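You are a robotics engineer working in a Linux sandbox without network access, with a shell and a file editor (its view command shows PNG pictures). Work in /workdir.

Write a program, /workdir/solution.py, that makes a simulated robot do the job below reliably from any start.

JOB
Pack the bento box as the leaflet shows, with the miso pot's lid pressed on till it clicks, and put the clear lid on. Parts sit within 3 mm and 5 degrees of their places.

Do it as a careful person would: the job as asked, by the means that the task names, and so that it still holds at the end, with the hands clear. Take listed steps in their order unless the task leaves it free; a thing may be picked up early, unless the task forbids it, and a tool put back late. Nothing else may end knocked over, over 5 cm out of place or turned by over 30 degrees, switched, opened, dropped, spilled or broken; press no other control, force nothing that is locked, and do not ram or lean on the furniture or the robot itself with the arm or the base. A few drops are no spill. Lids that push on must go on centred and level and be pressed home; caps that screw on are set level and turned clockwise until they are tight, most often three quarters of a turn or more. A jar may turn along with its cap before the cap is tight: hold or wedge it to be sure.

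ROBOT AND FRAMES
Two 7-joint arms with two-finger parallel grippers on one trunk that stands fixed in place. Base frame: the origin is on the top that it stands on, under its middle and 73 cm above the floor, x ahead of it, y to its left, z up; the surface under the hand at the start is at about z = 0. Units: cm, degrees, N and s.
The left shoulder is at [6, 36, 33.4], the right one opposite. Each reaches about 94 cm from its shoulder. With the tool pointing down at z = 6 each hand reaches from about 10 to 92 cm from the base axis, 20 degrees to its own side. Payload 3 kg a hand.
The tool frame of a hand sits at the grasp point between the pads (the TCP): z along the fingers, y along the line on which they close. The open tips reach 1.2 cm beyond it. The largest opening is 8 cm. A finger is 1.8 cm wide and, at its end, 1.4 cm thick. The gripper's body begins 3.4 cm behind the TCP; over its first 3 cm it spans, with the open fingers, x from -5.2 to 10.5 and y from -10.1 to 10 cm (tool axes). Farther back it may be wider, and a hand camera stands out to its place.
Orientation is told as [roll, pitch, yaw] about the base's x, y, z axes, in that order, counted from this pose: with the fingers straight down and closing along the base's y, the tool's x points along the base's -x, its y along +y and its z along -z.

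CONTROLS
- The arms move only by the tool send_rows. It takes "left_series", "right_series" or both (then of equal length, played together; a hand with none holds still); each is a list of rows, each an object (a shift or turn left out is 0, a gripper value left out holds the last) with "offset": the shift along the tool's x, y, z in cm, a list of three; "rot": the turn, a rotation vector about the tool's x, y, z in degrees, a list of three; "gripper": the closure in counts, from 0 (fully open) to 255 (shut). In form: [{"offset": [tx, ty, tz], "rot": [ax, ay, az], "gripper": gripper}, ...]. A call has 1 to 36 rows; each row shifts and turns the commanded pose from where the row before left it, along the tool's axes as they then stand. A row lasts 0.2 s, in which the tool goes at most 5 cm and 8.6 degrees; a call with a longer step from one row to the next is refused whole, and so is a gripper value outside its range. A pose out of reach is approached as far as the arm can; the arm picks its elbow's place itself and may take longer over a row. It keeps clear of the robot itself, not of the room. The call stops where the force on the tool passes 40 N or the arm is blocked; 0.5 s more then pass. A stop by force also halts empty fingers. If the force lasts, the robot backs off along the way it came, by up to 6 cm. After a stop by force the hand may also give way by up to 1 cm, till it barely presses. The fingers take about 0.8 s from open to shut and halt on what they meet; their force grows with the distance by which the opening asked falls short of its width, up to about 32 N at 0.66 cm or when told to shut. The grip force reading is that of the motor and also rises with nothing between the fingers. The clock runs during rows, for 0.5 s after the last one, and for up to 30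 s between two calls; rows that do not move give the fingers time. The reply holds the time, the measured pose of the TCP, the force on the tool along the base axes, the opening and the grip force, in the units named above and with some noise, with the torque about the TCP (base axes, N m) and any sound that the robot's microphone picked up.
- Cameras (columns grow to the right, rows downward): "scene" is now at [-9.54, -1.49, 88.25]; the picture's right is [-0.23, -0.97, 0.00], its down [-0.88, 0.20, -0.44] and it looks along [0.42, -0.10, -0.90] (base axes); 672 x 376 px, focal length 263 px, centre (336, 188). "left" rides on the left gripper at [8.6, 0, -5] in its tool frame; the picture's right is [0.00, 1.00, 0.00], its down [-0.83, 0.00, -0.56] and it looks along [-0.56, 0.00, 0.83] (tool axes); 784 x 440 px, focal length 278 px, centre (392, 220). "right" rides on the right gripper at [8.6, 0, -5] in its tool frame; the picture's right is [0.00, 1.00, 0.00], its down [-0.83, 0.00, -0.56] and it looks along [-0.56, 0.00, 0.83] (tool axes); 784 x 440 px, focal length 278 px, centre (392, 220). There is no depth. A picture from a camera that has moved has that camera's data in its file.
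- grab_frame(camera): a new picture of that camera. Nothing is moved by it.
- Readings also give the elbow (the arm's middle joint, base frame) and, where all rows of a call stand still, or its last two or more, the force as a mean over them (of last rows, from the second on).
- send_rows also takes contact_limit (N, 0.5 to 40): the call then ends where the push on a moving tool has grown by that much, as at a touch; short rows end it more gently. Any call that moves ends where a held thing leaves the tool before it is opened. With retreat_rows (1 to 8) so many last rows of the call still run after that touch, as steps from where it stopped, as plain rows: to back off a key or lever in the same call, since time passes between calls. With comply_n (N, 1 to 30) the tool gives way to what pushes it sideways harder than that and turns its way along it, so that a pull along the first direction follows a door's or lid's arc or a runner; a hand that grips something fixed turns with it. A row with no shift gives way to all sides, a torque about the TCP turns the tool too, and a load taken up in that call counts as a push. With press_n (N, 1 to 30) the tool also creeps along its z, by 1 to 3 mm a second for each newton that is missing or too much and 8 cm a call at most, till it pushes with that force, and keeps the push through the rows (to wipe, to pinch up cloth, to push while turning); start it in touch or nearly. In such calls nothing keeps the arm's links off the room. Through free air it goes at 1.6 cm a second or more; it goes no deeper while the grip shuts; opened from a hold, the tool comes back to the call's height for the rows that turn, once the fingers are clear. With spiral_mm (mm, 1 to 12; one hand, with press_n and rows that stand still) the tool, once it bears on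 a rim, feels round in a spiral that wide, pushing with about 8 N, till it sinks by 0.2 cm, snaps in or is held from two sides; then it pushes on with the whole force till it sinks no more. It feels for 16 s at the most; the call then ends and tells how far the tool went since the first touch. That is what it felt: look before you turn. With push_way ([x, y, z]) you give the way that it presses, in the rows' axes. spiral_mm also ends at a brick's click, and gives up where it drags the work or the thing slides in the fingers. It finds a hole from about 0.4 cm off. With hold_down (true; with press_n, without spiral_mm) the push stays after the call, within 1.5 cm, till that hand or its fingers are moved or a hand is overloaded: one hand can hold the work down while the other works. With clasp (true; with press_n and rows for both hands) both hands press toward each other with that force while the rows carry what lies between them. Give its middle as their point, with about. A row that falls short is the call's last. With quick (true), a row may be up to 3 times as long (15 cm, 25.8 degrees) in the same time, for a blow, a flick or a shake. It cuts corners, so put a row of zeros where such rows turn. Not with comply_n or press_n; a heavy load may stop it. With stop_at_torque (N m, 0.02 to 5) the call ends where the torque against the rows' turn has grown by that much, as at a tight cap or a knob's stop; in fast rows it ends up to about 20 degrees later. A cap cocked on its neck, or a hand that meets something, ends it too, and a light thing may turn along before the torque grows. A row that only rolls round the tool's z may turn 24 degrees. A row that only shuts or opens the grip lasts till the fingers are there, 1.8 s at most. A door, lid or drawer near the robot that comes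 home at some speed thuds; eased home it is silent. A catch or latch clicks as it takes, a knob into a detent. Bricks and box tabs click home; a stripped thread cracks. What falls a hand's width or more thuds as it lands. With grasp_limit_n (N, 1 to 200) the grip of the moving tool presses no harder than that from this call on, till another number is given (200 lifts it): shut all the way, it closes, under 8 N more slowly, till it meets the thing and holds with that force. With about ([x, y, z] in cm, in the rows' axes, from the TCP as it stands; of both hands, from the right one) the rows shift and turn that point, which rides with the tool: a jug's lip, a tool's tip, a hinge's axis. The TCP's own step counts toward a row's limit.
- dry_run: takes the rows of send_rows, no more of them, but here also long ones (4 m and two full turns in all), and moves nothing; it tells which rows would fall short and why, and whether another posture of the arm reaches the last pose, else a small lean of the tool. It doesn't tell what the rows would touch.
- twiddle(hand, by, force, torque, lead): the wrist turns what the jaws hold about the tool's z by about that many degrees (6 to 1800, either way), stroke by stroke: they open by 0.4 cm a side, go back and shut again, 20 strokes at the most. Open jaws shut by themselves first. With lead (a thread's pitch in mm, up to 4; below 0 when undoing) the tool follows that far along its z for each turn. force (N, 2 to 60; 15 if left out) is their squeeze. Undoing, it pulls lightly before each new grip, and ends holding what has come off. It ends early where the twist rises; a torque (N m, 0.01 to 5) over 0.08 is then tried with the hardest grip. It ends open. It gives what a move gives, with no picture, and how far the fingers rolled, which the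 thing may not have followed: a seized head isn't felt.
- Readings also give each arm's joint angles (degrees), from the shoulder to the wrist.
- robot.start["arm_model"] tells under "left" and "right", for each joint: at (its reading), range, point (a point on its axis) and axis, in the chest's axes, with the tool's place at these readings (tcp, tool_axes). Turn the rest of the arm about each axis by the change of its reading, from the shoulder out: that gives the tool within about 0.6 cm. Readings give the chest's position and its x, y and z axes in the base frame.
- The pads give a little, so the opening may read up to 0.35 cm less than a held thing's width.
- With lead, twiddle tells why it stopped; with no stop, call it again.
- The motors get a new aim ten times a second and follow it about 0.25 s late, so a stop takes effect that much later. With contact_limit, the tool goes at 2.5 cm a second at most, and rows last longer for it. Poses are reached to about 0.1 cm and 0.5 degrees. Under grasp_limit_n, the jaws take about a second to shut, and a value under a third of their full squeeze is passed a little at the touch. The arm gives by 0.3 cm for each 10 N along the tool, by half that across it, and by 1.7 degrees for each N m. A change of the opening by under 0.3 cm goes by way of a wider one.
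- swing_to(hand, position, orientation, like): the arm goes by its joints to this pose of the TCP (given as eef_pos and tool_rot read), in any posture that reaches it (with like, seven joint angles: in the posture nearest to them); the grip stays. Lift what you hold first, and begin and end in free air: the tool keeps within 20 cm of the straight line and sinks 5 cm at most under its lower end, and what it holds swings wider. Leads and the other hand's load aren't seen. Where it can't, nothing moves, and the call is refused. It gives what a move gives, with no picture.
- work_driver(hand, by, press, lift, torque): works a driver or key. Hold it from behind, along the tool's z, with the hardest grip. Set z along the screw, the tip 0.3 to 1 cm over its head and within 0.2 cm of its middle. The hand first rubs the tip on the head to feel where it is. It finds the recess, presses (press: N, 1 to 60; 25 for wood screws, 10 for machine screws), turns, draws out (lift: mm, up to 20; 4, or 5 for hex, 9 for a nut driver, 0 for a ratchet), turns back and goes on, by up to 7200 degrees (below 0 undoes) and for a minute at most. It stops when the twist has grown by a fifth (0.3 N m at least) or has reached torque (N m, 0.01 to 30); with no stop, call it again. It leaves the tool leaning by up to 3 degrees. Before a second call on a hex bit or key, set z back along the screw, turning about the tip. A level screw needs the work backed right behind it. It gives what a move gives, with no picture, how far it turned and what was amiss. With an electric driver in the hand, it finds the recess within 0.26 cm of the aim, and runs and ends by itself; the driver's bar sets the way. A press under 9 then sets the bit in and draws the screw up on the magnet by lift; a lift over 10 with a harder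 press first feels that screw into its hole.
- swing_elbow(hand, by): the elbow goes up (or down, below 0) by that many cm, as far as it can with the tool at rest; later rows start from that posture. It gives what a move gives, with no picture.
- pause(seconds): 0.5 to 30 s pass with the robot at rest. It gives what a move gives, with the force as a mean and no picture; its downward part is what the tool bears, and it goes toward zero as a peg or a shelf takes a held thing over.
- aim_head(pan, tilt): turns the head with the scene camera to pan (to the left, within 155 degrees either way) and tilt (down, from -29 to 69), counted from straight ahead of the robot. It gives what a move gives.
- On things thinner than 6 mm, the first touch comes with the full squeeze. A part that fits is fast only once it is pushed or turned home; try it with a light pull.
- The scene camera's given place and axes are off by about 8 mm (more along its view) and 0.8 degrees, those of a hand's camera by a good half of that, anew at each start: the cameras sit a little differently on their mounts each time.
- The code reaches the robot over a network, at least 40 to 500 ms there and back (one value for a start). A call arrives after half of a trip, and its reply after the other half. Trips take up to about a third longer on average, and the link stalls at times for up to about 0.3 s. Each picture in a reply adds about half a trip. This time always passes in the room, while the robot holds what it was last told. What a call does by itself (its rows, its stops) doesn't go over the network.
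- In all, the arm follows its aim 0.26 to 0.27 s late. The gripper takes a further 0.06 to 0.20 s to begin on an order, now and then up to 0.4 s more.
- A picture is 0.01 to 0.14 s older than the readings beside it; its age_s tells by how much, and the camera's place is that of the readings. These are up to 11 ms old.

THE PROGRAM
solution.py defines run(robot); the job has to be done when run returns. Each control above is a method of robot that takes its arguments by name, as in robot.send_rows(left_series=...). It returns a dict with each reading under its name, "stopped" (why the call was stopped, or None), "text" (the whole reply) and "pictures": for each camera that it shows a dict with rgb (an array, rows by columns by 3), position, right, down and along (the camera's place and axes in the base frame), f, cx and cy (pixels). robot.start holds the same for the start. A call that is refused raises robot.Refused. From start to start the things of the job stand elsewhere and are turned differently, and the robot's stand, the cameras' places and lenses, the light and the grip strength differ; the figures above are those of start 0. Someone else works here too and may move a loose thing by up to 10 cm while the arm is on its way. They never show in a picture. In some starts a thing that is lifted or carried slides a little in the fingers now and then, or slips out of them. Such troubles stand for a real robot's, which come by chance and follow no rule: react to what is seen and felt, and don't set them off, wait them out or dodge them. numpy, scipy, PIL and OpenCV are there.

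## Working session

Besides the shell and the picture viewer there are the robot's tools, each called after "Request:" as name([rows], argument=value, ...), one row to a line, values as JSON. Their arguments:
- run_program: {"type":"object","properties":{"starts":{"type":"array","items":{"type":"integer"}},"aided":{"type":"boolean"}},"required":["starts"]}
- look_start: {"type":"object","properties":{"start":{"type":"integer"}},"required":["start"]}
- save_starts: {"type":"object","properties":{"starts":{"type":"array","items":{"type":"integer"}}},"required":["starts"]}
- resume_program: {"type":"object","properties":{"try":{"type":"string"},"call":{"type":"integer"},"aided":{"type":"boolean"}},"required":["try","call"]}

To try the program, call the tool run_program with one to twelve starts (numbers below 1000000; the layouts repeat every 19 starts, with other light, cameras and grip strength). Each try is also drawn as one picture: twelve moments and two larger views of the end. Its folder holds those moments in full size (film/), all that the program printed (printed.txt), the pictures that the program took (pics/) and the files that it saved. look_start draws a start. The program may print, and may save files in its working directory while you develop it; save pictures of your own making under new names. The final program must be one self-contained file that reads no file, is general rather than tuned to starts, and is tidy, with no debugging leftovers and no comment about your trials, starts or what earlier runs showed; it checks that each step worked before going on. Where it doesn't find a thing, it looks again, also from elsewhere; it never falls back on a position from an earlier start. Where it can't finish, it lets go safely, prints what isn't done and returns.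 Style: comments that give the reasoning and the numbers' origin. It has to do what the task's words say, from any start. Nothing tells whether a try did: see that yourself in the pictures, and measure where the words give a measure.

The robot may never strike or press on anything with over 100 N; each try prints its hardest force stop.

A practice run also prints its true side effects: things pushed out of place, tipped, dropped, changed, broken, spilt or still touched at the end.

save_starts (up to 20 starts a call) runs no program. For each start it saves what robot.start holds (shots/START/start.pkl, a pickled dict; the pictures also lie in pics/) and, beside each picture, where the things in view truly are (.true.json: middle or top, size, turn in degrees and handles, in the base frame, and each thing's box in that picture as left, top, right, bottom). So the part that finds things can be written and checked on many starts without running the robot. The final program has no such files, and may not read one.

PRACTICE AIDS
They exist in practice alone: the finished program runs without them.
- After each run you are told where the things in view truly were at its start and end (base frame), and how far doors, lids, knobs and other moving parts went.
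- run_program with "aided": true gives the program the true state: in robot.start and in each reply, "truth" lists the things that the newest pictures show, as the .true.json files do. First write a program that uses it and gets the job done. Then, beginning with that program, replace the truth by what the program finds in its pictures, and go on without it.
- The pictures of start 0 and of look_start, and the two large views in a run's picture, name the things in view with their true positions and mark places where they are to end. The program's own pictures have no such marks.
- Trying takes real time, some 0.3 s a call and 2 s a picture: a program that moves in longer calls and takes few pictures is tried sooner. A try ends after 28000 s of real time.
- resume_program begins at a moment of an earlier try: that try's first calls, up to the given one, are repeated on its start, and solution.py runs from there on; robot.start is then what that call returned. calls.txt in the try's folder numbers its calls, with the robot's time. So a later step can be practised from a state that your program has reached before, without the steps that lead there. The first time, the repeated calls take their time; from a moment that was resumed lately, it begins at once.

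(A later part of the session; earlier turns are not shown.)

```bash
cd /workdir; sed -n 1,500p src/30_job.py
```

```text
# ------------------------------------------------------------------ gripping

# tool: the tool's pose; width: of the thing between the fingers; opening: before closing.
Grip = namedtuple('Grip', 'arm tool width opening')
HOVER = 4.6   # the last look is taken from this far above a grip


def clearance(tool, opening, obstacles):
    """Least distance between the hand and the obstacles' points, or the board's level."""
    axes, blocks = tool_axes(*tool[3:]), hand_blocks(opening)
    lowest = tool[2] + np.minimum(blocks[:3, 0] * axes[2], blocks[:3, 1] * axes[2]).sum(1).min()
    points = (obstacles[np.hypot(*(obstacles[:, :2] - tool[:2]).T) < 15] - tool[:3]) @ axes
    points[:, 1] = np.abs(points[:, 1])
    beyond = np.maximum(blocks[:, None, 0] - points, points - blocks[:, None, 1])
    gaps = np.linalg.norm(np.maximum(beyond, 0), axis=2) + np.minimum(beyond.max(2), 0)
    return min(gaps.min(initial=9.0), lowest - BOARD)


def wall_points(part, pose, inset=0.0):
    """Points all over a thing's sides."""
    a, b, height = np.array(part.size) - [2 * inset, 2 * inset, 0]
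    if part is CLEAR_LID:
        height = 1.3
    if part.period == 180:
        corners = np.array([[a, b], [-a, b], [-a, -b], [a, -b], [a, b]]) / 2
        edge = np.vstack([np.linspace(p, q, int(apart(p, q) / 0.6) + 2)
                          for p, q in zip(corners, corners[1:])])
    else:
        edge = heading(np.arange(0, 360, 15)).T * a / 2
    return placed(pose, np.vstack([np.c_[edge, np.full(len(edge), z)] for z in np.arange(height, 0, -1.0)]))


def covers(part, pose, point, margin=0.0):
    """Whether a point lies within a thing's outline, seen from above."""
    x, y = relative(pose, np.r_[point[:2], 0, 0])[:2]
    if part.period != 180:
        return np.hypot(x, y) < part.size[0] / 2 + margin
    return abs(x) < part.size[0] / 2 + margin and abs(y) < part.size[1] / 2 + margin


def tool_to_put(goal, held, like):
    """The tool's pose, near `like`, that brings a thing held at `held` (in its frame) to `goal`."""
    tool = np.r_[compose(goal, relative(held, np.zeros(4))), like[4:]]
    tool[3] = like[3] + wrap(tool[3] - like[3])
    return tool


# ------------------------------------------------------------------ the table

# Places from which the hand's camera looks down to search the table; the first
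# three take in all of it, the others look past what the fingers may have hidden.
STATIONS = [(38, -5, 40), (40, -33, 34), (31, 20, 34),
            (46, 8, 34), (38, 28, 30), (46, -18, 32), (28, -32, 32), (22, 8, 30), (48, -40, 36)]
# Things that are easily told go first; a doubtful one can't then be taken to lie on them.
SEARCH_ORDER = (CLEAR_LID, POT_LID, GREEN_CUP, ORANGE_CUP, OMELETTE, SUSHI, RICE, POT,
                LONG_DIVIDER, SHORT_DIVIDER, TOMATO, MEATBALL)
SURE = 0.4    # likeness times the outline's support, above which a thing counts as seen


class Table:
    """What is where, as seen by the hands' cameras."""

    def __init__(self, robot):
        self.robot = robot
        self.arms = {side: Arm(robot, side) for side in ('right', 'left')}
        self.mounts, self.colours = {}, {}
        self.arm = None      # the one at work; the other waits out of its way
        self.box = None
        self.things = []

    def look(self, load=3.3):
        arm = self.arm
        picture = self.robot.grab_frame(camera=arm.side)['pictures'][arm.side]
        view = View(picture, arm.at[:3], self.mounts.get(arm.side, np.zeros(6)), arm.opening, load * arm.holding)
        self.colours[arm.side] = table_colour(view, self.colours.get(arm.side))
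        if self.colours[arm.side] is None:
            raise Trouble('the table is not to be seen')
        view.balance(self.colours[arm.side])
        return view

    def look_from(self, x, y, z, yaw=0.0, pitch=CAMERA_DOWN):
        """Looks with the camera there, or as near to that as the arm gets with ease."""
        arm = self.arm
        tool = tool_for_camera(x, y, z, yaw, pitch)
        tool[3] = arm.yaw_for(tool, yaw)
        arm.travel(arm.eased(tool), opening=None if arm.holding else 8)
        return self.look()

    def look_down_on(self, place, z, pitch=24.0):
        """Looks straight down on a place, with as little turning of the hand as will do.

        At the usual pitch the place shows well clear of the fingers.
        """
        arm = self.arm
        if arm.holding:
            # A load is kept level, so the camera stands back instead.
            back = (z - RIM) * np.tan(np.radians(25.5 - arm.aim[4]))
            return self.look_from(*place[:2] - back * heading(arm.aim[3]), z, *arm.aim[3:5])

        def awkwardness(yaw):
            tool = tool_for_camera(*place[:2], z, yaw, pitch)
            return (abs(yaw - arm.aim[3]) + 60 * max(0, 3 - arm.ease(tool))
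                    + 60 * max(0, 12 - arm.base_gap(tool)))
        yaws = [arm.aim[3], *arm.sign * np.arange(0.0, 181, 45)]
        return self.look_from(*place[:2], z, min(yaws, key=awkwardness), pitch)

    def look_round(self, place, z):
        """Four pictures of a place: from above, and from 29 degrees to both sides and behind."""
        views = [self.look_down_on(place, z)]
        yaw = self.arm.aim[3]
        for turn, pitch in ((90, 24), (180, 5), (270, 24)):
            views.append(self.look_from(*place[:2] + 0.55 * z * heading(yaw + turn), z, yaw, pitch))
        return views

    def use(self, arm):
        if arm is self.arm:
            return
        for other in self.arms.values():
            if other is not arm:
                other.park()
        self.arm = arm
        if self.box is None:
            # The hand starts above the leaflet, which stands 26 cm high.
            arm.move(raised(arm.aim, max(arm.aim[2], 34)))
        elif arm.side not in self.mounts:
            self.calibrate()

    def calibrate(self):
        """Finds how the camera really sits on the hand: it may be off by up to 1 cm.

        Shifted views tell the camera's turn, turned views its shift.
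        """
        s = self.arm.sign
        for _ in range(3):
            views = [self.look_from(self.box[0] + dx, self.box[1] + dy, *rest) for dx, dy, *rest in (
                (3, 14 * s, 27), (3, -14 * s, 27), (-6, 0, 20, 0, 0),
                (0, -11 * s, 19, 90 * s, 0), (9, 0, 20, 180 * s, 0))]
            mount, box, agreement = calibrate(views, self.box)
            note('calibrated', self.arm.side, mount, box, agreement)  # DEV
            # The box may have been moved between the pictures; one more has to bear them out.
            if agreement > 0.4:
                self.mounts[self.arm.side] = mount
                self.set_box(box)
                self.locate_box()
                if apart(box, self.box) < 0.25:
                    return
            else:
                self.find_box()
        raise Trouble('the box does not keep still enough to set the camera by')

    def packed(self, part):
        return next((thing for thing in self.things if thing.part is part and thing.place is not None), None)

    def seat(self, part):
        """The packed thing that `part` belongs in or on, if any."""
        return self.packed(SEATS[part][0]) if part in SEATS else None

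    def foot_height(self, view, part, pose):
        """What a thing stands on: its seat, the box's floor, the rack, the board or the table."""
        if part in (BOX, CLEAR_LID):
            return 0.0
        if self.seat(part) and apart(self.seat(part).pose, pose) < 1.5:
            return FLOOR + SEATS[part][1]
        if covers(BOX, self.box, pose):
            return FLOOR
        if part in DIVIDERS:
            return RACK
        around = view.project(pose[:3] * [1, 1, 0] + ring(*np.add(part.size[:2], 1.6), BOARD))[None]
        board, table = (view.sample(view.paint(paint), around).sum() for paint in ('board', 'table'))
        return BOARD if board > table else 0.0

    @staticmethod
    def measure(view, part, pose):
        """Fits a thing that is near `pose`. Gives its pose, and how sure it is to be there."""
        pose, agreement = fit(view, part, pose, (0, 1, 3) if part.period == 180 else (0, 1))
        if part is SUSHI:
            turn = filling_turn(view, pose)
            if turn is None:
                return pose, 0.0
            pose[3] += wrap(turn - pose[3])
        return pose, agreement * min(likeness(view, part, pose), 1)

    def candidates(self, view, part, middle, radius):
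        """(sureness, pose) of all that looks like `part` near a place, the surest first."""
        level = {BOX: 0, CLEAR_LID: 0, LONG_DIVIDER: RACK, SHORT_DIVIDER: RACK}.get(part, BOARD / 2)
        found = []
        for pose in matches(view, part, middle, radius, level):
            foot = self.foot_height(view, part, pose)
            ray = pose[:3] + [0, 0, part.size[2] * 0.7] - view.position
            pose[:3] += ray * (foot - level) / ray[2]
            pose, sureness = self.measure(view, part, pose)
            found.append((sureness, pose))
        return sorted(found, key=lambda entry: -entry[0])

    def taken(self, part, pose, but=None):
        """Whether this place is known to hold another thing that `part` doesn't stack with."""
        stacks = [{top, seat} for top, (seat, _) in SEATS.items()]
        return any(covers(thing.part, thing.pose, pose, 0.5) or covers(part, pose, thing.pose)
                   for thing in self.things
                   if thing is not but and not (thing.place is not None and {part, thing.part} in stacks))

    def believable(self, sureness, pose):
        """The box's walls mirror things, so it takes more to believe in one there."""
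        return sureness > SURE + 0.15 * covers(BOX, self.box, pose, 1.0)

    def find_box(self):
        for station in STATIONS:
            view = self.look_from(*station)
            for pose in matches(view, BOX, view.position, 22, 0)[:2]:
                # Till the camera is set, the box may seem 1 cm too high or too low.
                pose, agreement = fit(view, BOX, pose, (0, 1, 2, 3), 1.0)
                if agreement * likeness(view, BOX, pose) > 0.65:
                    self.set_box(pose * [1, 1, 0, 1])
                    return
        raise Trouble('the box is not to be found')

    def find_leaflet(self):
        """It stands beyond the box, where a leaning hand could meet it."""
        for shift in (0, 12, -12):
            view = self.look_from(self.box[0] + 8, self.box[1] + shift, 40, 0, 20)
            for pose in matches(view, SHEET, self.box + [26, 0, 0, 0], 16, 0)[:2]:
                pose, agreement = fit(view, SHEET, pose, reach=1.5)
                note('leaflet', pose, agreement, likeness(view, SHEET, pose))  # DEV
                if agreement * likeness(view, SHEET, pose) > SURE:
                    for arm in self.arms.values():
                        arm.leaflet = pose
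                    return
        raise Trouble('the leaflet is not to be found')

    def set_box(self, pose):
        """The box is the same both ways round; its x axis is taken to point to the right."""
        pose[3] = -90 + wrap(pose[3] + 90, 180)
        for thing in self.things:
            if covers(BOX, self.box, thing.pose):
                thing.pose = compose(pose, relative(self.box, thing.pose))
        self.box = pose

    def see_box(self, view):
        """Measures the box again. Tells whether the picture showed it well."""
        pose, sureness = fit(view, BOX, self.box, reach=0.5)
        if sureness < 0.55:
            for sureness, pose in self.candidates(view, BOX, self.box, 13)[:1]:
                sureness -= 0.1
        note('   box', pose - self.box, sureness, DEV.error(BOX, pose))  # DEV
        if sureness >= 0.55:
            self.set_box(pose)
        return sureness >= 0.55

    def locate_box(self):
        """Measures the box with all of its rim in view, looking again if it has moved."""
        low = 31 if self.arm.holding else 26
        for z in (low, low + 9, low + 2):
            before = self.box
            if (self.see_box(self.look_down_on(self.box, z, CAMERA_DOWN))
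                    and apart(before, self.box) < 2 and z < low + 9):
                return
        self.find_box()

    def box_still(self, view):
        """Whether a close, slanting picture (good to 0.2 cm) shows the box where it was."""
        pose, agreement = fit(view, BOX, self.box, reach=0.5, strict=False)
        note('   box still?', pose - self.box, agreement, DEV.error(BOX, self.box))  # DEV
        return agreement > 0.45 and apart(pose, self.box) < 0.3 and abs(pose[3] - self.box[3]) < 1.3

    def survey(self):
        """Finds all that is still to be packed, looking from one station after another."""
        wanted = [part for part, _ in LEAFLET]
        self.things = [thing for thing in self.things if thing.place is not None]
        for thing in self.things:
            wanted.remove(thing.part)
        views = [self.look_from(*station) for station in STATIONS[:2]]
        for station in STATIONS[2:]:
            views.append(self.look_from(*station))
            for part in SEARCH_ORDER:
                found = [entry for view in views if part in wanted
                         for entry in self.candidates(view, part, view.position, 0.75 * view.position[2])]
                for sureness, pose in sorted(found, key=lambda entry: -entry[0]):
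                    if part in wanted and not self.taken(part, pose) and self.believable(sureness, pose):
                        self.things.append(Thing(part, pose))
                        wanted.remove(part)
                        note('found', part.name, pose, sureness, DEV.error(part, pose))  # DEV
            if not wanted:
                return
            views = []
        raise Trouble('not found: ' + ', '.join(part.name for part in wanted))

    def seek(self, view, thing, radius):
        """(sureness, pose) of the best match for a thing near its last place that is not another thing."""
        return next((entry for entry in self.candidates(view, thing.part, thing.pose, radius)
                     if not self.taken(thing.part, entry[1], thing)), (0.0, thing.pose))

    def see(self, view, thing, radius=13.0):
        """Measures a thing again, where it was or else near by. Tells whether it was seen."""
        part = thing.part
        pose, sureness = self.measure(view, part, thing.pose)
        if sureness < SURE + 0.15:
            other = self.seek(view, thing, radius)
            if other[0] > sureness + 0.1:
                sureness, pose = other
        note('   see', part.name, pose, '%.2f' % sureness, DEV.error(part, pose))  # DEV
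        if sureness > SURE:
            pose[3] = thing.pose[3] + (wrap(pose[3] - thing.pose[3], part.period) if part.period else 0)
            thing.pose = pose
        return sureness > SURE

    def see_divider(self, thing):
        """Measures the loose dividers near this one. Tells whether it was seen.

        With an end hidden, one passes for the other; so each has to show both its ends.
        """
        around = thing.pose
        for back, z in ((3.5, 24), (7.0, 27), (0.5, 22)):
            view = self.look_from(around[0] - back, around[1], z, wrap(around[3] + 90, 180), 14)
            for divider in self.things:
                if divider.part in DIVIDERS and divider.place is None:
                    poses = (between_ends(view, divider.part, pose)
                             for sureness, pose in self.candidates(view, divider.part, around, 13) if sureness > SURE)
                    pose = next((pose for pose in poses if pose is not None), None)
                    note('   ends', divider.part.name, None if pose is None else DEV.error(divider.part, pose))  # DEV
                    if pose is not None:
                        divider.pose = np.append(pose[:3], divider.pose[3] + wrap(pose[3] - divider.pose[3], 180))
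            if thing.pose is not around:
                return True
        return False

    def inspect(self, thing):
        """Measures the box, then a thing in it (a ball with its cup) from above. Tells whether it was seen."""
        self.locate_box()
        # The lamp may glare in one picture, so the next is taken from a little aside.
        for shift, z in (((0, 0), 18), ((1.5, 1.5), 21), ((-1.5, -1.5), 17), ((0, 0), 24)):
            view = self.look_down_on(thing.pose[:2] + shift, z)
            if self.see(view, thing, 2.0):
                cup = self.seat(thing.part) if thing.part in BALLS else None
                group = [thing, cup] if cup and self.see(view, cup, 2.0) else [thing]
                # The rim in the same picture cancels the arm's error, but the part
                # of it that shows from so near is too small to be trusted far.
                rim, agreement = fit(view, BOX, self.box, reach=0.2)
                note('   rim', rim - self.box, agreement)  # DEV
                if agreement > 0.3 and apart(rim, self.box) < 0.2 and abs(rim[3] - self.box[3]) < 0.6:
                    for each in group:
                        each.pose = compose(self.box, relative(rim, each.pose))
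                return True
        return False

    def find(self, thing):
        """Looks for a thing that is not where it was: from above that place, then all over."""
        thing.place = None
        self.locate_box()
        sureness, pose = self.seek(self.look_down_on(thing.pose, 27), thing, 20)
        note('   FIND', thing.part.name, pose, sureness, DEV.error(thing.part, pose))  # DEV
        if self.believable(sureness, pose):
            thing.pose = pose
        else:
            self.survey()

    def obstacles(self, but):
        return np.vstack([wall_points(BOX, self.box), wall_points(BOX, self.box, 0.4)]
                         + [wall_points(thing.part, thing.pose) for thing in self.things if thing is not but])

    def free_spots(self, thing):
        """Poses on the board or table, with room all round, where a thing can be set down."""
        view = self.look_from(32, 18, 30, self.arm.sign * 45.0)
        xs, ys = np.arange(12, 48, 0.25), np.arange(-30, 40, 0.25)
        spots = []
        for paint, z in (('board', BOARD), ('table', 0.0)):
            bare = cv2.blur(view.from_above(view.paint(paint) * view.clear, xs, ys, z), (3, 3)) > 0.5
            room = cv2.distanceTransform(np.pad(bare, 1).astype(np.uint8), cv2.DIST_L2, 5)[1:-1, 1:-1] * 0.25
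            spots += [np.array([xs[i], ys[j], z, self.box[3]])
                      for i, j in np.argwhere(room[::6, ::6] > 3.6) * 6]
        return spots


# ------------------------------------------------------------------ the job

class Packer(Table):

    def __init__(self, robot):
        super().__init__(robot)
        self.origin = None     # the grip by which the load was taken up
        self.capped = False    # whether the pot's lid has clicked
        self.corrections = 0   # how often a packed thing has been touched again

    def grips(self, arm, thing, pitches, deepest):
        """Ways for this arm to grip a thing from above, clear of all else."""
        part, pose = thing.part, thing.pose
        obstacles = self.obstacles(thing)
        tight = covers(BOX, self.box, pose)
        if part is CLEAR_LID:
            turns = {turn: (6.0, 1.2)[turn % 180 == 0] for turn in (0, 90, 180, 270)}
        elif part.period == 180:
            turns = {turn: part.size[turn % 180 == 0] for turn in (0, 90, 180, 270)}
        else:
            turns = {turn: part.size[1] for turn in range(0, 360, 15)}
        # In the box there may be room only for a shallower, narrower grip.
        sizes = [(bite, spare) for bite in np.arange(deepest, 0.24, -0.15)[:9 if tight else 1]
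                 for spare in ((2.0,) if part is CLEAR_LID else (1.4, 0.8, 0.45))]
        for pitch, (turn, width) in product(pitches, turns.items()):
            for bite, spare in sizes if width < 7 else []:
                height = part.size[2] - bite + TIP * np.cos(np.radians(pitch))
                tool = np.r_[compose(pose, np.array([0, 0, height, turn])), pitch, 0]
                tool[:2] += heading(tool[3]) * 0.8 * np.sin(np.radians(pitch))
                tool[3] = arm.yaw_for(tool, tool[3])
                if min(arm.ease(tool), arm.ease(raised(tool, TRAVEL + 1)), arm.base_gap(tool) - 9.5) < 0:
                    break
                shifted = (tool + np.r_[shift * heading(tool[3] + 90), 0, 0, 0, 0]
                           for shift in ((0, 0.1, -0.1, 0.2, -0.2) if tight else (0,)))
                tool = next((t for t in shifted if clearance(t, width + spare, obstacles) > 0.11), None)
                if tool is not None:
                    yield Grip(arm, tool, width, width + spare)
                    break

    def puts(self, grip, thing, goal):
        """Poses of the tool that set the thing at `goal`, the fingers closing across the box."""
        part, held = thing.part, relative(grip.tool[:4], thing.pose)
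        if part.period == 0:
            yaws = [goal[3] + held[3], goal[3] + held[3] + 180]
        elif part is CLEAR_LID or part in DIVIDERS or abs(wrap(held[3], 180)) < 1:
            yaws = [goal[3], goal[3] + 180][:360 // part.period]
        else:
            yaws = []
        if part is OMELETTE and yaws:
            yaws = [thing.pose[3] + wrap(goal[3] - thing.pose[3], 180)]
        for yaw in yaws:
            tool = tool_to_put(np.append(goal[:3], yaw), held, grip.tool)
            tool[3] = grip.arm.yaw_for(tool, tool[3])
            yield tool

    def effort(self, grip, put):
        """How awkward a grip and its put are; infinite if out of reach."""
        arm, tool = grip.arm, grip.tool
        ease = min(arm.ease(pose) for pose in (tool, put, raised(put, max(put[2], TRAVEL + 1))))
        if ease < 0:
            return np.inf
        return (60 * (arm.side == 'left') + 2 * abs(tool[4]) - 30 * (grip.opening - grip.width)
                + 60 * max(0, 2 - ease) + 30 * max(0, 11.5 - arm.base_gap(tool))
                + 0.2 * abs(put[3] - tool[3]) + 0.2 * abs(put[3] - 90 * arm.sign))

    def choose(self, options):
        """The easiest of the (grip, put) options that the robot confirms to be in reach."""
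        ranked = sorted(((self.effort(*option), k) for k, option in enumerate(options)))
        for cost, k in ranked[:20]:
            grip, put = options[k]
            if cost < np.inf:
                arm = grip.arm
                self.use(arm)
                if arm.can_follow(*arm.route(arm.aim, grip.tool), *arm.route(grip.tool, put)):
                    return grip, put
                note('   no', arm.side, grip.tool, put, arm.base_gap(grip.tool))  # DEV
        return None

    def plan(self, thing, goal):
        """A grip, where to bring it, and whether that is the goal or a stop on the way."""
        part = thing.part
        pitches = (0, 15, 25, 33, 40) if part is CLEAR_LID else (0,)
        # The fingers don't fit into a cup, and a fall of over 2 mm rolls the lumpy meatball
        # over. So it is held as high as will do: 1.2 mm higher, it would work its way out.
        bite = 1.24 if part is MEATBALL and not thing.fallen else part.bite
        choice = self.choose([(grip, put) for arm in self.arms.values()
                              for grip in self.grips(arm, thing, pitches, bite)
                              for put in self.puts(grip, thing, goal)])
        if choice:
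            return *choice, True
        # No upright hand gets both ends. It is fetched with a leaning one, and set
        # down, square to the box, at a spot that both hands reach upright.
        spots = sorted(self.free_spots(thing), key=lambda spot: apart(spot, thing.pose) + 3 * sum(
            max(0, 3 - arm.ease(np.r_[spot[:2], TRAVEL + 1, 90 * arm.sign, 0, 0])) * 10 for arm in self.arms.values()))
        obstacles, options = self.obstacles(thing), []
        for arm in self.arms.values():
            for grip in self.grips(arm, thing, (0, -10, -18, -25, -31, 15, 30, 40), part.bite):
                held = relative(grip.tool[:4], thing.pose)
                for spot in spots[:12:3]:
                    put = tool_to_put(spot if part.period else np.append(spot[:3], thing.pose[3]), held, grip.tool)
                    put[3] = arm.yaw_for(put, put[3])
                    if clearance(put, grip.opening, obstacles) > 0.3:
                        options.append((grip, put))
                        break
        choice = self.choose(options)
        if not choice:
            raise Trouble(f'the {part.name} is out of reach')
        return *choice, False

    def sight(self, thing, grip):
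        """Brings the hand over a thing. Gives the grip's pose, or None if the thing has moved."""
        arm, part, planned = self.arm, thing.part, thing.pose.copy()
        # A long thing, or one in the box, shows well only from above; the close
        # look then just has to tell that nothing has moved since.
        large, boxed = part.size[0] > 10, covers(BOX, self.box, planned)
        seen = True
        if part in DIVIDERS:
            seen = self.see_divider(thing)
        elif large:
            seen = self.see(self.look_from(*planned[:2], 24, wrap(planned[3] + 90, 180)), thing)
        elif boxed:
            seen = self.inspect(thing)
        if seen and apart(thing.pose, planned) < 1.0:
            tool = tool_to_put(thing.pose, relative(grip.tool[:4], planned), grip.tool)
            if not arm.travel(raised(tool, max(tool[2] + HOVER, 7.2)), opening=grip.opening):
                arm.lift_elbow(0)
                return None
            view = self.look()
```

```bash
cd /workdir; sed -n 500,980p src/30_job.py
```

```text
            view = self.look()
            if not boxed and (large or not self.see(view, thing)):
                # A look too slanting to measure by may still show the outline where it was.
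                pose, agreement = fit(view, part, thing.pose, reach=0.3)
                note('   hover', relative(thing.pose, pose), agreement)  # DEV
                aside = abs(relative(thing.pose, pose)[1]) if large else apart(thing.pose, pose)
                seen = agreement > 0.25 and aside < 0.35
        if not seen:
            self.find(thing)
        elif apart(thing.pose, planned) < 1.0 and abs(thing.pose[3] - planned[3]) < 10:
            return tool_to_put(thing.pose, relative(grip.tool[:4], planned), grip.tool)
        return None

    def take(self, thing, grip):
        """Grips a thing. Gives its pose in the tool's frame, or None if it has to be planned anew."""
        arm, part = self.arm, thing.part
        tool = self.sight(thing, grip)
        if tool is None:
            return None
        if abs(arm.opening - grip.opening) > 0.12:
            arm.open_to(grip.opening)
        # In the box the fingers first have to pass between wall and divider.
        boxed = covers(BOX, self.box, thing.pose)
        above = raised(tool, RIM + TIP + 0.2 if boxed else tool[2] + part.bite + 0.5)
        if (arm.feel_to(above) and arm.trim(above, 0.05 if boxed else 0.12)
                and (arm.feel_to(tool) or arm.at[2] < tool[2] + 0.2 or arm.feel_to(tool))):
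            arm.trim(tool, 0.15, 0.05 if part is MEATBALL else 0.12)
            arm.shut(part.force)
            note('   shut', arm.at - tool, arm.opening)  # DEV
            # The pads give, so the opening reads up to 0.35 less than the width.
            arm.holding = max(grip.width - 0.5, 0.15) < arm.opening < grip.width + 0.25
        if not arm.holding:
            note('   MISSED', arm.at - tool, arm.opening, DEV.mark(self, 'missed'))  # DEV
            arm.open_to(grip.opening)
            arm.rise()
            self.find(thing)
            return None
        # The fingers have centred and squared it; along them it is where it was seen.
        held, level = relative(arm.at[:4], thing.pose), arm.at[2]
        held[1] = 0
        if part.period == 180:
            held[3] -= wrap(held[3], 90)
        if part is CLEAR_LID:
            self.draw_out(thing)
        self.origin = grip._replace(tool=raised(arm.at, level))
        thing.pose = compose(self.origin.tool[:4], held)
        return held

    def draw_out(self, thing):
        """An arm's base bulges to 10 cm from its axis, and would catch the edge of what lies under it."""
        arm, edge = self.arm, wall_points(thing.part, thing.pose)[:, :2]
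        away = min((point - shoulder[:2] for point in edge for shoulder in SHOULDERS.values()), key=np.linalg.norm)
        if np.linalg.norm(away) < 10.7:
            shift = heading(bearing(away)) * 10.7 - away
            arm.move(raised(arm.aim, arm.aim[2] + 0.3), arm.aim + np.r_[shift, 0.3, 0, 0, 0], step=0.4)

    def hangs_level(self, held):
        """Whether the clear lid is seen to hang level. Sets its height and turn in `held` to those seen."""
        tool = self.arm.at[:4]
        pose, agreement = fit(self.look(), CLEAR_LID, compose(tool, held), (0, 1, 2, 3), 0.5, strict=False)
        note('   hangs', relative(tool, pose) - held, agreement, DEV.slide(self.arm, CLEAR_LID, held))  # DEV
        if agreement > 0.3:
            held[2:] = relative(tool, pose)[2:]
        return agreement > 0.3

    def lift(self, height):
        """Raises the load gently and straight up, so that it doesn't swing in the light grip."""
        arm = self.arm
        return arm.move(raised(arm.aim, height), step=0.5) and arm.holding

    def carry(self, part, held, place, put):
        """Carries the load over its place in the box, wherever that is by then.

        Gives the tool's pose that sets it down, or None if it did not get there.
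        """
        arm = self.arm
        height = RIM + (4.0 if part is CLEAR_LID else 1.3) - held[2]
        if not self.lift(height) or part is CLEAR_LID and not self.hangs_level(held):
            return None
        for fresh in (False, True):
            tool = tool_to_put(compose(self.box, place), held, put)
            if not (arm.travel(raised(tool, height), height, step=1.5) and arm.holding):
                return None
            if part is CLEAR_LID:
                # The box can't be measured through it.
                return tool_to_put(compose(self.box, place), held, put) if self.hangs_level(held) else None
            if fresh or self.box_still(self.look()):
                note('   carried', arm.opening, None if fresh else DEV.slide(arm, part, held))  # DEV
                return tool
            self.locate_box()

    def bring(self, thing, place):
        """One attempt to bring a thing to its place in the box. Tells whether it was put there."""
        part = thing.part
        grip, put, direct = self.plan(thing, compose(self.box, place))
        note('BRING', part.name, thing.pose, grip.arm.side, grip.tool, '%.2f' % grip.opening, 'put', put, direct, self.arm.joints[2])  # DEV
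        # The plan has settled which way round the thing goes in.
        end = compose(put[:4], relative(grip.tool[:4], thing.pose))
        place = np.append(place[:3], end[3] - self.box[3])
        held = self.take(thing, grip)
        if held is None:
            return False
        arm, done = self.arm, False
        # It stays level if the hand keeps the pitch at which it really gripped.
        put[4] = arm.at[4]
        if direct:
            for _ in range(1 if part is CLEAR_LID else 2):
                tool = self.carry(part, held, place, put)
                done = tool is not None and self.put_in(part, tool)
                if done or tool is None or not arm.holding:
                    break
                note('   BLOCKED', arm.at - tool, DEV.mark(self, 'blocked'))  # DEV
                arm.move(raised(arm.aim, tool[2] - place[2] + RIM + 1.5), step=2.0)
                if part is not CLEAR_LID:
                    self.locate_box()
        else:
            tool = tool_to_put(end, held, put)
            if (self.lift(TRAVEL) and arm.travel(raised(tool, TRAVEL), step=1.5)
                    and self.set_down(tool, 0)):
                thing.pose = end
                return False
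        if done:
            thing.pose = compose(self.box, place)
        elif arm.holding:
            self.put_back()
            self.locate_box()
        else:
            note('   LOST', arm.at, arm.opening, DEV.mark(self, 'lost'))  # DEV
            thing.pose[:2], thing.fallen = arm.at[:2], True
            arm.rise()
            self.find(thing)
        return done

    def put_in(self, part, tool):
        """Lowers the load into its place and lets go. Keeps hold of it if it is blocked."""
        if part in DIVIDERS:
            return self.slot_in(part, tool)
        if part is POT_LID and not self.capped:
            return self.cap(tool)
        if part is CLEAR_LID:
            return self.cover(tool)
        if part in BALLS:
            # The tips have to stay clear of the cup's rim, or they would drag it as they open.
            return self.set_down(tool, max(CUP_RIM + TIP + 0.07 - tool[2], 0), level=0.05)
        return self.set_down(tool, part.drop)

    def release(self, by=None):
        """Opens no wider than there is room for in the box, and lifts the hand clear."""
        arm = self.arm
        arm.open_to(arm.opening + (by or (0.44 if arm.opening > 4 else 0.8)))
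        arm.rise()

    def set_down(self, tool, drop, level=0.12):
        arm = self.arm
        low, near = raised(tool, tool[2] + drop), raised(tool, tool[2] + drop + 0.4)
        if arm.feel_to(near) and arm.trim(near, 0.1) and arm.feel_to(low, step=0.25):
            arm.trim(low, 0.06, level)
        note('   down', arm.at - tool)  # DEV
        # A thing that has slid down in the fingers lands early; what
        # else it could come down on is at least 2 cm higher.
        if not arm.holding or arm.at[2] > near[2] + 0.4:
            return False
        self.release()
        return True

    def put_back(self):
        """Sets the load down where it was taken from."""
        arm, tool = self.arm, self.origin.tool
        note('   PUT BACK')  # DEV
        arm.travel(raised(tool, TRAVEL + 1), step=3.0)
        arm.feel_to(raised(tool, tool[2] + 3))
        arm.trim(raised(tool, tool[2] + 3))
        arm.feel_to(tool)
        self.release()

    def press(self, spot, top, force):
        """Presses on a top with the shut finger tips. Gives how much too high they found it."""
        arm = self.arm
        # A leaning hand touches with the lower edge of its tips, which are 1.8 wide.
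        tip = tool_axes(*arm.aim[3:]) @ [-0.9 * np.clip(arm.aim[4] / 10, -1, 1), 0, TIP]
        tool = np.r_[np.append(spot[:2], top) - tip, arm.aim[3:]]
        arm.move(raised(tool, arm.aim[2]), opening=0)
        arm.shut(200)
        arm.feel_to(raised(tool, tool[2] - 0.6), 3, 0.3)
        arm.feel_to(raised(tool, tool[2] - 1.6), force, 0.2)
        excess = arm.at[2] - tool[2]
        note('   pressed', excess)  # DEV
        arm.rise()
        return excess

    def slot_in(self, part, tool):
        """A divider has only 1 mm of play at each end, so it goes in one end first.

        That end is dipped below the rim and slid against the wall, which nudges the light
        box along; the other end then has all the play. The gap between the ribs is felt for.
        """
        arm = self.arm
        along, across = (np.append(heading(tool[3] + turn), 0) for turn in (0, 90))
        corner = np.append(self.box[:2], FLOOR) + part.size[0] / 2 * along

        def pose(slide, height, tilt=0.0, aside=0.0):
            tilted = swung(tool, corner, tilt * across)
            tilted[:3] += slide * along + aside * across + [0, 0, height - FLOOR]
            return tilted

        def reach(goal):
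            # A push of over 3 N on an end would turn the divider in the fingers.
            free = arm.feel_to(goal, 2.2, 0.3) or arm.feel_to(goal, 2.2, 0.3)
            note('   slot', free, (arm.at - goal)[:3] @ np.array([along, across, [0, 0, 1]]).T, '%.2f' % (arm.at - goal)[3])  # DEV
            return arm.holding and abs(arm.at[2] - goal[2]) < 0.25
        above, dipped = pose(-0.27, RIM + 0.9, 4), RIM - 0.4
        if not (reach(above) and arm.trim(above, 0.05) and reach(pose(-0.27, dipped, 4))
                and reach(pose(0.22, dipped, 4)) and reach(pose(0.22, dipped))):
            return False
        # The short one is held right above the long one, which the finger tips must not reach.
        lowest = FLOOR if part is LONG_DIVIDER else FLOOR + part.bite + 0.15
        for aside in (0, 0.1, -0.1, 0.2, -0.2):
            note('   aside', aside)  # DEV
            if aside:
                reach(pose(0.14, dipped + 0.1, 0, aside))
                arm.trim(pose(0.14, dipped + 0.1, 0, aside), 0.05)
            if reach(pose(0.14, lowest + 0.7, 0, aside)):
                arm.feel_to(pose(0.14, lowest, 0, aside), 2.2, 0.3)
                self.release()
                if self.press(arm.at, FLOOR + part.size[2], 6) > 0.3:
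                    raise Trouble(f'the {part.name} has jammed')
                return True
        return False

    def cap(self, tool):
        """Presses the pot's lid on, and keeps hold of it till it has clicked.

        It drops over the neck within 1 mm, and under 12 N mostly draws the light pot in from 3 mm.
        """
        arm, pot = self.arm, self.seat(POT_LID)
        clicks, height = arm.clicks, arm.aim[2]
        for radius, turn in ((0, 0), *product((0.15, 0.3), (0, 180, 90, 270))):
            # The pot shows just below the lid; a try that failed may have moved it.
            seen, agreement = fit(self.look(load=1.5), POT, pot.pose, (0, 1))
            note('   pot', seen - pot.pose, agreement, DEV.error(POT, seen))  # DEV
            if agreement > 0.6:
                tool[:2] += seen[:2] - pot.pose[:2]
                pot.pose = seen
            above = tool + np.r_[radius * heading(tool[3] + turn), 1.3, 0, 0, 0]
            if not (arm.feel_to(above) and arm.trim(above, 0.05) and arm.holding):
                return False
            arm.feel_to(raised(above, tool[2] - 0.3), 2, 0.15)
            note('   lid touch', radius, turn, arm.at - tool, arm.clicks)  # DEV
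            arm.feel_to(raised(above, tool[2] - 1.0), 12 + 20 * radius, 0.15)
            if arm.clicks > clicks:
                self.capped = True
                self.release()
                return True
            arm.move(raised(arm.aim, height), step=1.0)
        return False

    def cover(self, tool):
        """The clear lid has about 1 mm of play each way, so it goes on one corner first.

        That corner is hooked over the box's from outside and drawn in, which squares the
        light box in it; the other two sides then have all the play as they come down.
        """
        arm = self.arm
        along, across = (np.append(heading(self.box[3] + turn), 0) for turn in (0, 90))
        corner = placed(self.box, [-12.3, 9.3, COVERED])

        def pose(out, height, end=0.0, side=0.0):
            """`end` and `side` are tilts; 2.5 and 3.2 degrees lift the far skirts by 1 cm."""
            tilted = swung(tool, corner, -end * across - side * along)
            tilted[:3] += out * (across - along) + [0, 0, height - COVERED]
            return tilted
        above = pose(0.45, RIM + 0.6, 2.5, 3.2)
        if not (arm.feel_to(above) and arm.trim(above, 0.08)):
            return False
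        # It keeps drawing as it levels out, or the joints' slip of 1 mm would use up the play.
        for stage in ((0.45, RIM - 0.5, 2.5, 3.2), (-0.3, RIM - 0.5, 2.5, 3.2), (-0.42, RIM - 0.5, 2.5),
                      (-0.54, RIM - 0.5), (-0.58, COVERED + 0.2), (-0.5, COVERED - 0.1)):
            free = arm.feel_to(pose(*stage), 5, 0.15)
            note('   cover', stage, free, arm.at - pose(*stage), arm.force)  # DEV
            if not arm.holding or arm.at[2] > pose(*stage)[2] + 0.3:
                return False
        home = arm.at.copy()
        self.release(2.0)
        # With one side still on the rim, the handle would stand 0.5 higher.
        excess = self.press(self.box[:2] + home[:2] - tool[:2], COVERED + CLEAR_LID.size[2], 12)
        if excess > 0.25:
            arm.move(raised(home, arm.aim[2]), opening=self.origin.opening)
            arm.feel_to(raised(home, home[2] + excess))
            arm.shut(CLEAR_LID.force)
            arm.holding = arm.opening > 0.5
        return abs(excess) <= 0.25

    def reach_in(self, thing, level, opening, turn=0.0):
        """Brings the finger tips to just above `level` over a thing in the box.

        They close across the box, turned by `turn`. Gives the pose that
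        has them at that level, or None if they did not get there.
        """
        def pose(arm):
            yaw = arm.yaw_for(thing.pose, self.box[3] + 90 + 90 * arm.sign) + turn
            return np.r_[thing.pose[:2], level + TIP, yaw, 0, 0]
        self.use(min(self.arms.values(),
                     key=lambda arm: (arm.ease(raised(pose(arm), TRAVEL)) < 0, arm is not self.arm)))
        self.corrections += 1
        arm, tool = self.arm, pose(self.arm)
        near = raised(tool, tool[2] + 0.45)
        if arm.travel(raised(tool, TRAVEL), opening=opening) and arm.feel_to(near) and arm.trim(near, 0.08):
            return tool
        return None

    def nudge(self, thing, place):
        """Sets right a thing that is a little off: the finger tips press on its top and slide it.

        There is hardly room to grip it again, and the pads hold better than the lacquer does.
        """
        part, goal = thing.part, compose(self.box, place)
        turn = wrap(goal[3] - thing.pose[3], part.period) if part.period else 0.0
        note('   NUDGE', part.name, relative(self.box, goal)[:2] - relative(self.box, thing.pose)[:2], '%.1f' % turn)  # DEV
        # A cup is pressed on both sides of its rim.
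        tool = self.reach_in(thing, place[2] + part.size[2], 3.9 if part in CUPS else 0, -turn / 2)
        if tool is not None and not self.arm.feel_to(raised(tool, tool[2] - 0.45), 2, 0.15):
            self.arm.drag(np.r_[goal[:2] - thing.pose[:2], 0, turn, 0, 0], 3)
            thing.pose = np.r_[goal[:3], thing.pose[3] + turn]
        else:  # DEV
            note('   NO NUDGE', self.arm.at)  # DEV
        self.arm.rise()

    def shift_ball(self, thing, goal, turn):
        """A ball only rocks when its top is dragged, so it is pinched just above its cup's rim.

        That is above its middle, where more than 3 N would squeeze it out of the fingers.
        """
        note('   PINCH', thing.part.name, relative(self.box, goal)[:2] - relative(self.box, thing.pose)[:2], turn)  # DEV
        tool, arm = self.reach_in(thing, CUP_RIM + 0.07, 3.9, turn), self.arm
        if tool is not None:
            arm.feel_to(tool, 2, 0.15)
            arm.trim(tool, 0.12, 0.05)
            arm.shut(2.5)
            # The fingers have centred it; along them it is where it was seen.
            along = heading(arm.at[3])
            first = arm.opening  # DEV
            end = np.r_[goal[:2] - along * ((thing.pose[:2] - arm.at[:2]) @ along), arm.at[2:]]
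            # It is lifted, or it would take its cup along.
            aim, height = arm.aim + end - arm.at, arm.aim[2] + 0.35
            arm.move(raised(arm.aim, height), raised(aim, height), raised(aim, height), aim, step=0.15, contact_limit=2)
            arm.trim(end, 0.1)
            note('   pinched', first, arm.opening, arm.at - end)  # DEV
            arm.open_to(3.9)
            thing.pose = np.append(goal[:2], thing.pose[2:])
        arm.rise()

    def offset(self, thing, place):
        """How far (cm, degrees) a thing is known to be from a place in the box."""
        offset, period = relative(self.box, thing.pose) - place, thing.part.period
        return np.hypot(*offset[:2]), abs(wrap(offset[3], period)) if period else 0.0

    def within_nudge(self, thing, place):
        part = thing.part
        if part in (*DIVIDERS, CLEAR_LID, POT) or part is POT_LID and not self.capped:
            return False
        shift, turn = self.offset(thing, place)
        return shift < 1.5 and abs(thing.pose[2] - place[2]) < 0.3 and (turn < 30 or part is SUSHI)

    def settle(self, thing, place, demand=0.6):
        """Nudges a thing till it is seen within the share `demand` of 3 mm and 5 degrees of its place."""
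        part = thing.part
        # Ribs hold the dividers and the rim holds the clear lid; touch has shown them to be home.
        if part in DIVIDERS or part is CLEAR_LID:
            self.locate_box() if part in DIVIDERS else self.look_down_on(self.box, 28, CAMERA_DOWN)  # DEV
            note('RESULT', part.name, 'true', DEV.result(part, thing.pose, place, self.box))  # DEV
            return True
        # The pictures are good to 0.5 mm and a nudge to 1 mm; the demand eases with each try.
        for attempt, share in enumerate(np.linspace(max(demand, 0.72 * (part in BALLS)), 0.9, 8)):
            if not self.inspect(thing):
                self.find(thing)
                return False
            shift, turn = self.offset(thing, place)
            note('RESULT', part.name, (relative(self.box, thing.pose) - place)[:2], '%.2f %.1f' % (shift, turn), 'true', DEV.result(part, thing.pose, place, self.box))  # DEV
            if not (self.within_nudge(thing, place) or part is POT):
                return False
            if part in BALLS:
                if self.settle_ball(thing, place, 0.3 * share, attempt):
                    return True
            elif part is POT:
                # The fingers keep off the open pot: it is set right by its lid.
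                return shift < 0.7
            elif max(shift / 0.3, turn / 5) < share:
                return True
            else:
                self.nudge(thing, place)
        return False

    def settle_ball(self, ball, place, limit, attempt):
        """Tells whether a ball and its cup are within `limit` of their place and of each other.

        If not, the ball is set into the cup's middle, or the cup is nudged with the ball in it.
        """
        cup = self.seat(ball.part)
        between = relative(self.box, ball.pose) - relative(self.box, cup.pose)
        note('RESULT', cup.part.name, (relative(self.box, cup.pose) - place)[:2], 'd', between[:2], 'true', DEV.result(cup.part, cup.pose, cup.place, self.box))  # DEV
        # The meatball may keep rolling onto another of its lumps; the two then share what is left.
        if apart(ball.pose, cup.pose) > (limit if attempt < 4 else 1.6 * limit):
            self.shift_ball(ball, cup.pose, (0, 25, -25)[attempt % 3])
        elif max(self.offset(each, place)[0] for each in (ball, cup)) > limit:
            self.nudge(cup, cup.place - between * [0.5, 0.5, 0, 0])
            ball.pose = compose(self.box, place + between * [0.5, 0.5, 0, 0])
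        else:
            return True
        return False

    def pack_one(self, part, place):
        for attempt in range(8):
            self.arm.lift_elbow()
            thing = min((thing for thing in self.things if thing.part is part and thing.place is None),
                        key=lambda thing: apart(thing.pose, compose(self.box, place)))
            aim = place
            if part in BALLS or part is POT_LID and not self.capped:
                # It goes to where its seat really is, which a try that failed may have moved.
                if attempt:
                    self.inspect(self.seat(part))
                aim = np.r_[relative(self.box, self.seat(part).pose)[:2], place[2:]]
            if (self.within_nudge(thing, place) or self.bring(thing, aim)) and self.settle(thing, place):
                thing.place = place
                return
        raise Trouble(f'the {part.name} could not be packed')

    def review(self):
        """Before the lid goes on, the food is looked over till none has had to be touched."""
        for demand in (0.68, 0.76, 0.84, 0.9):
            note('REVIEW')  # DEV
            before = self.corrections
            # The cups are looked at with their balls, the pot by its lid.
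            for thing in [thing for thing in self.things
                          if thing.place is not None and thing.part not in (*DIVIDERS, *CUPS, POT)]:
                place = thing.place
                if not self.settle(thing, place, demand):
                    thing.place = None
                    self.corrections += 1
                    self.pack_one(thing.part, place)
            if self.corrections == before:
                break
        self.locate_box()

    def pack(self):
        self.use(self.arms['right'])
        self.find_box()
        self.calibrate()
        self.find_leaflet()
        self.survey()
        for part, place in LEAFLET:
            if part is CLEAR_LID:
                self.review()
            self.pack_one(part, np.array(place, float))

    def withdraw(self):
        if self.arm.holding:
            self.put_back()
        self.arm.park()


def run(robot):
    robot = DEV.wrap(robot)  # DEV
    packer = Packer(robot)
    try:
        packer.pack()
    except (Trouble, robot.Refused) as trouble:
        steps = [part.name for part, _ in LEAFLET]
        for thing in packer.things:
            if thing.place is not None:
                steps.remove(thing.part.name)
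        print(f'Stopped: {trouble}. Not done: {", ".join(steps)}.')
    packer.withdraw()
```

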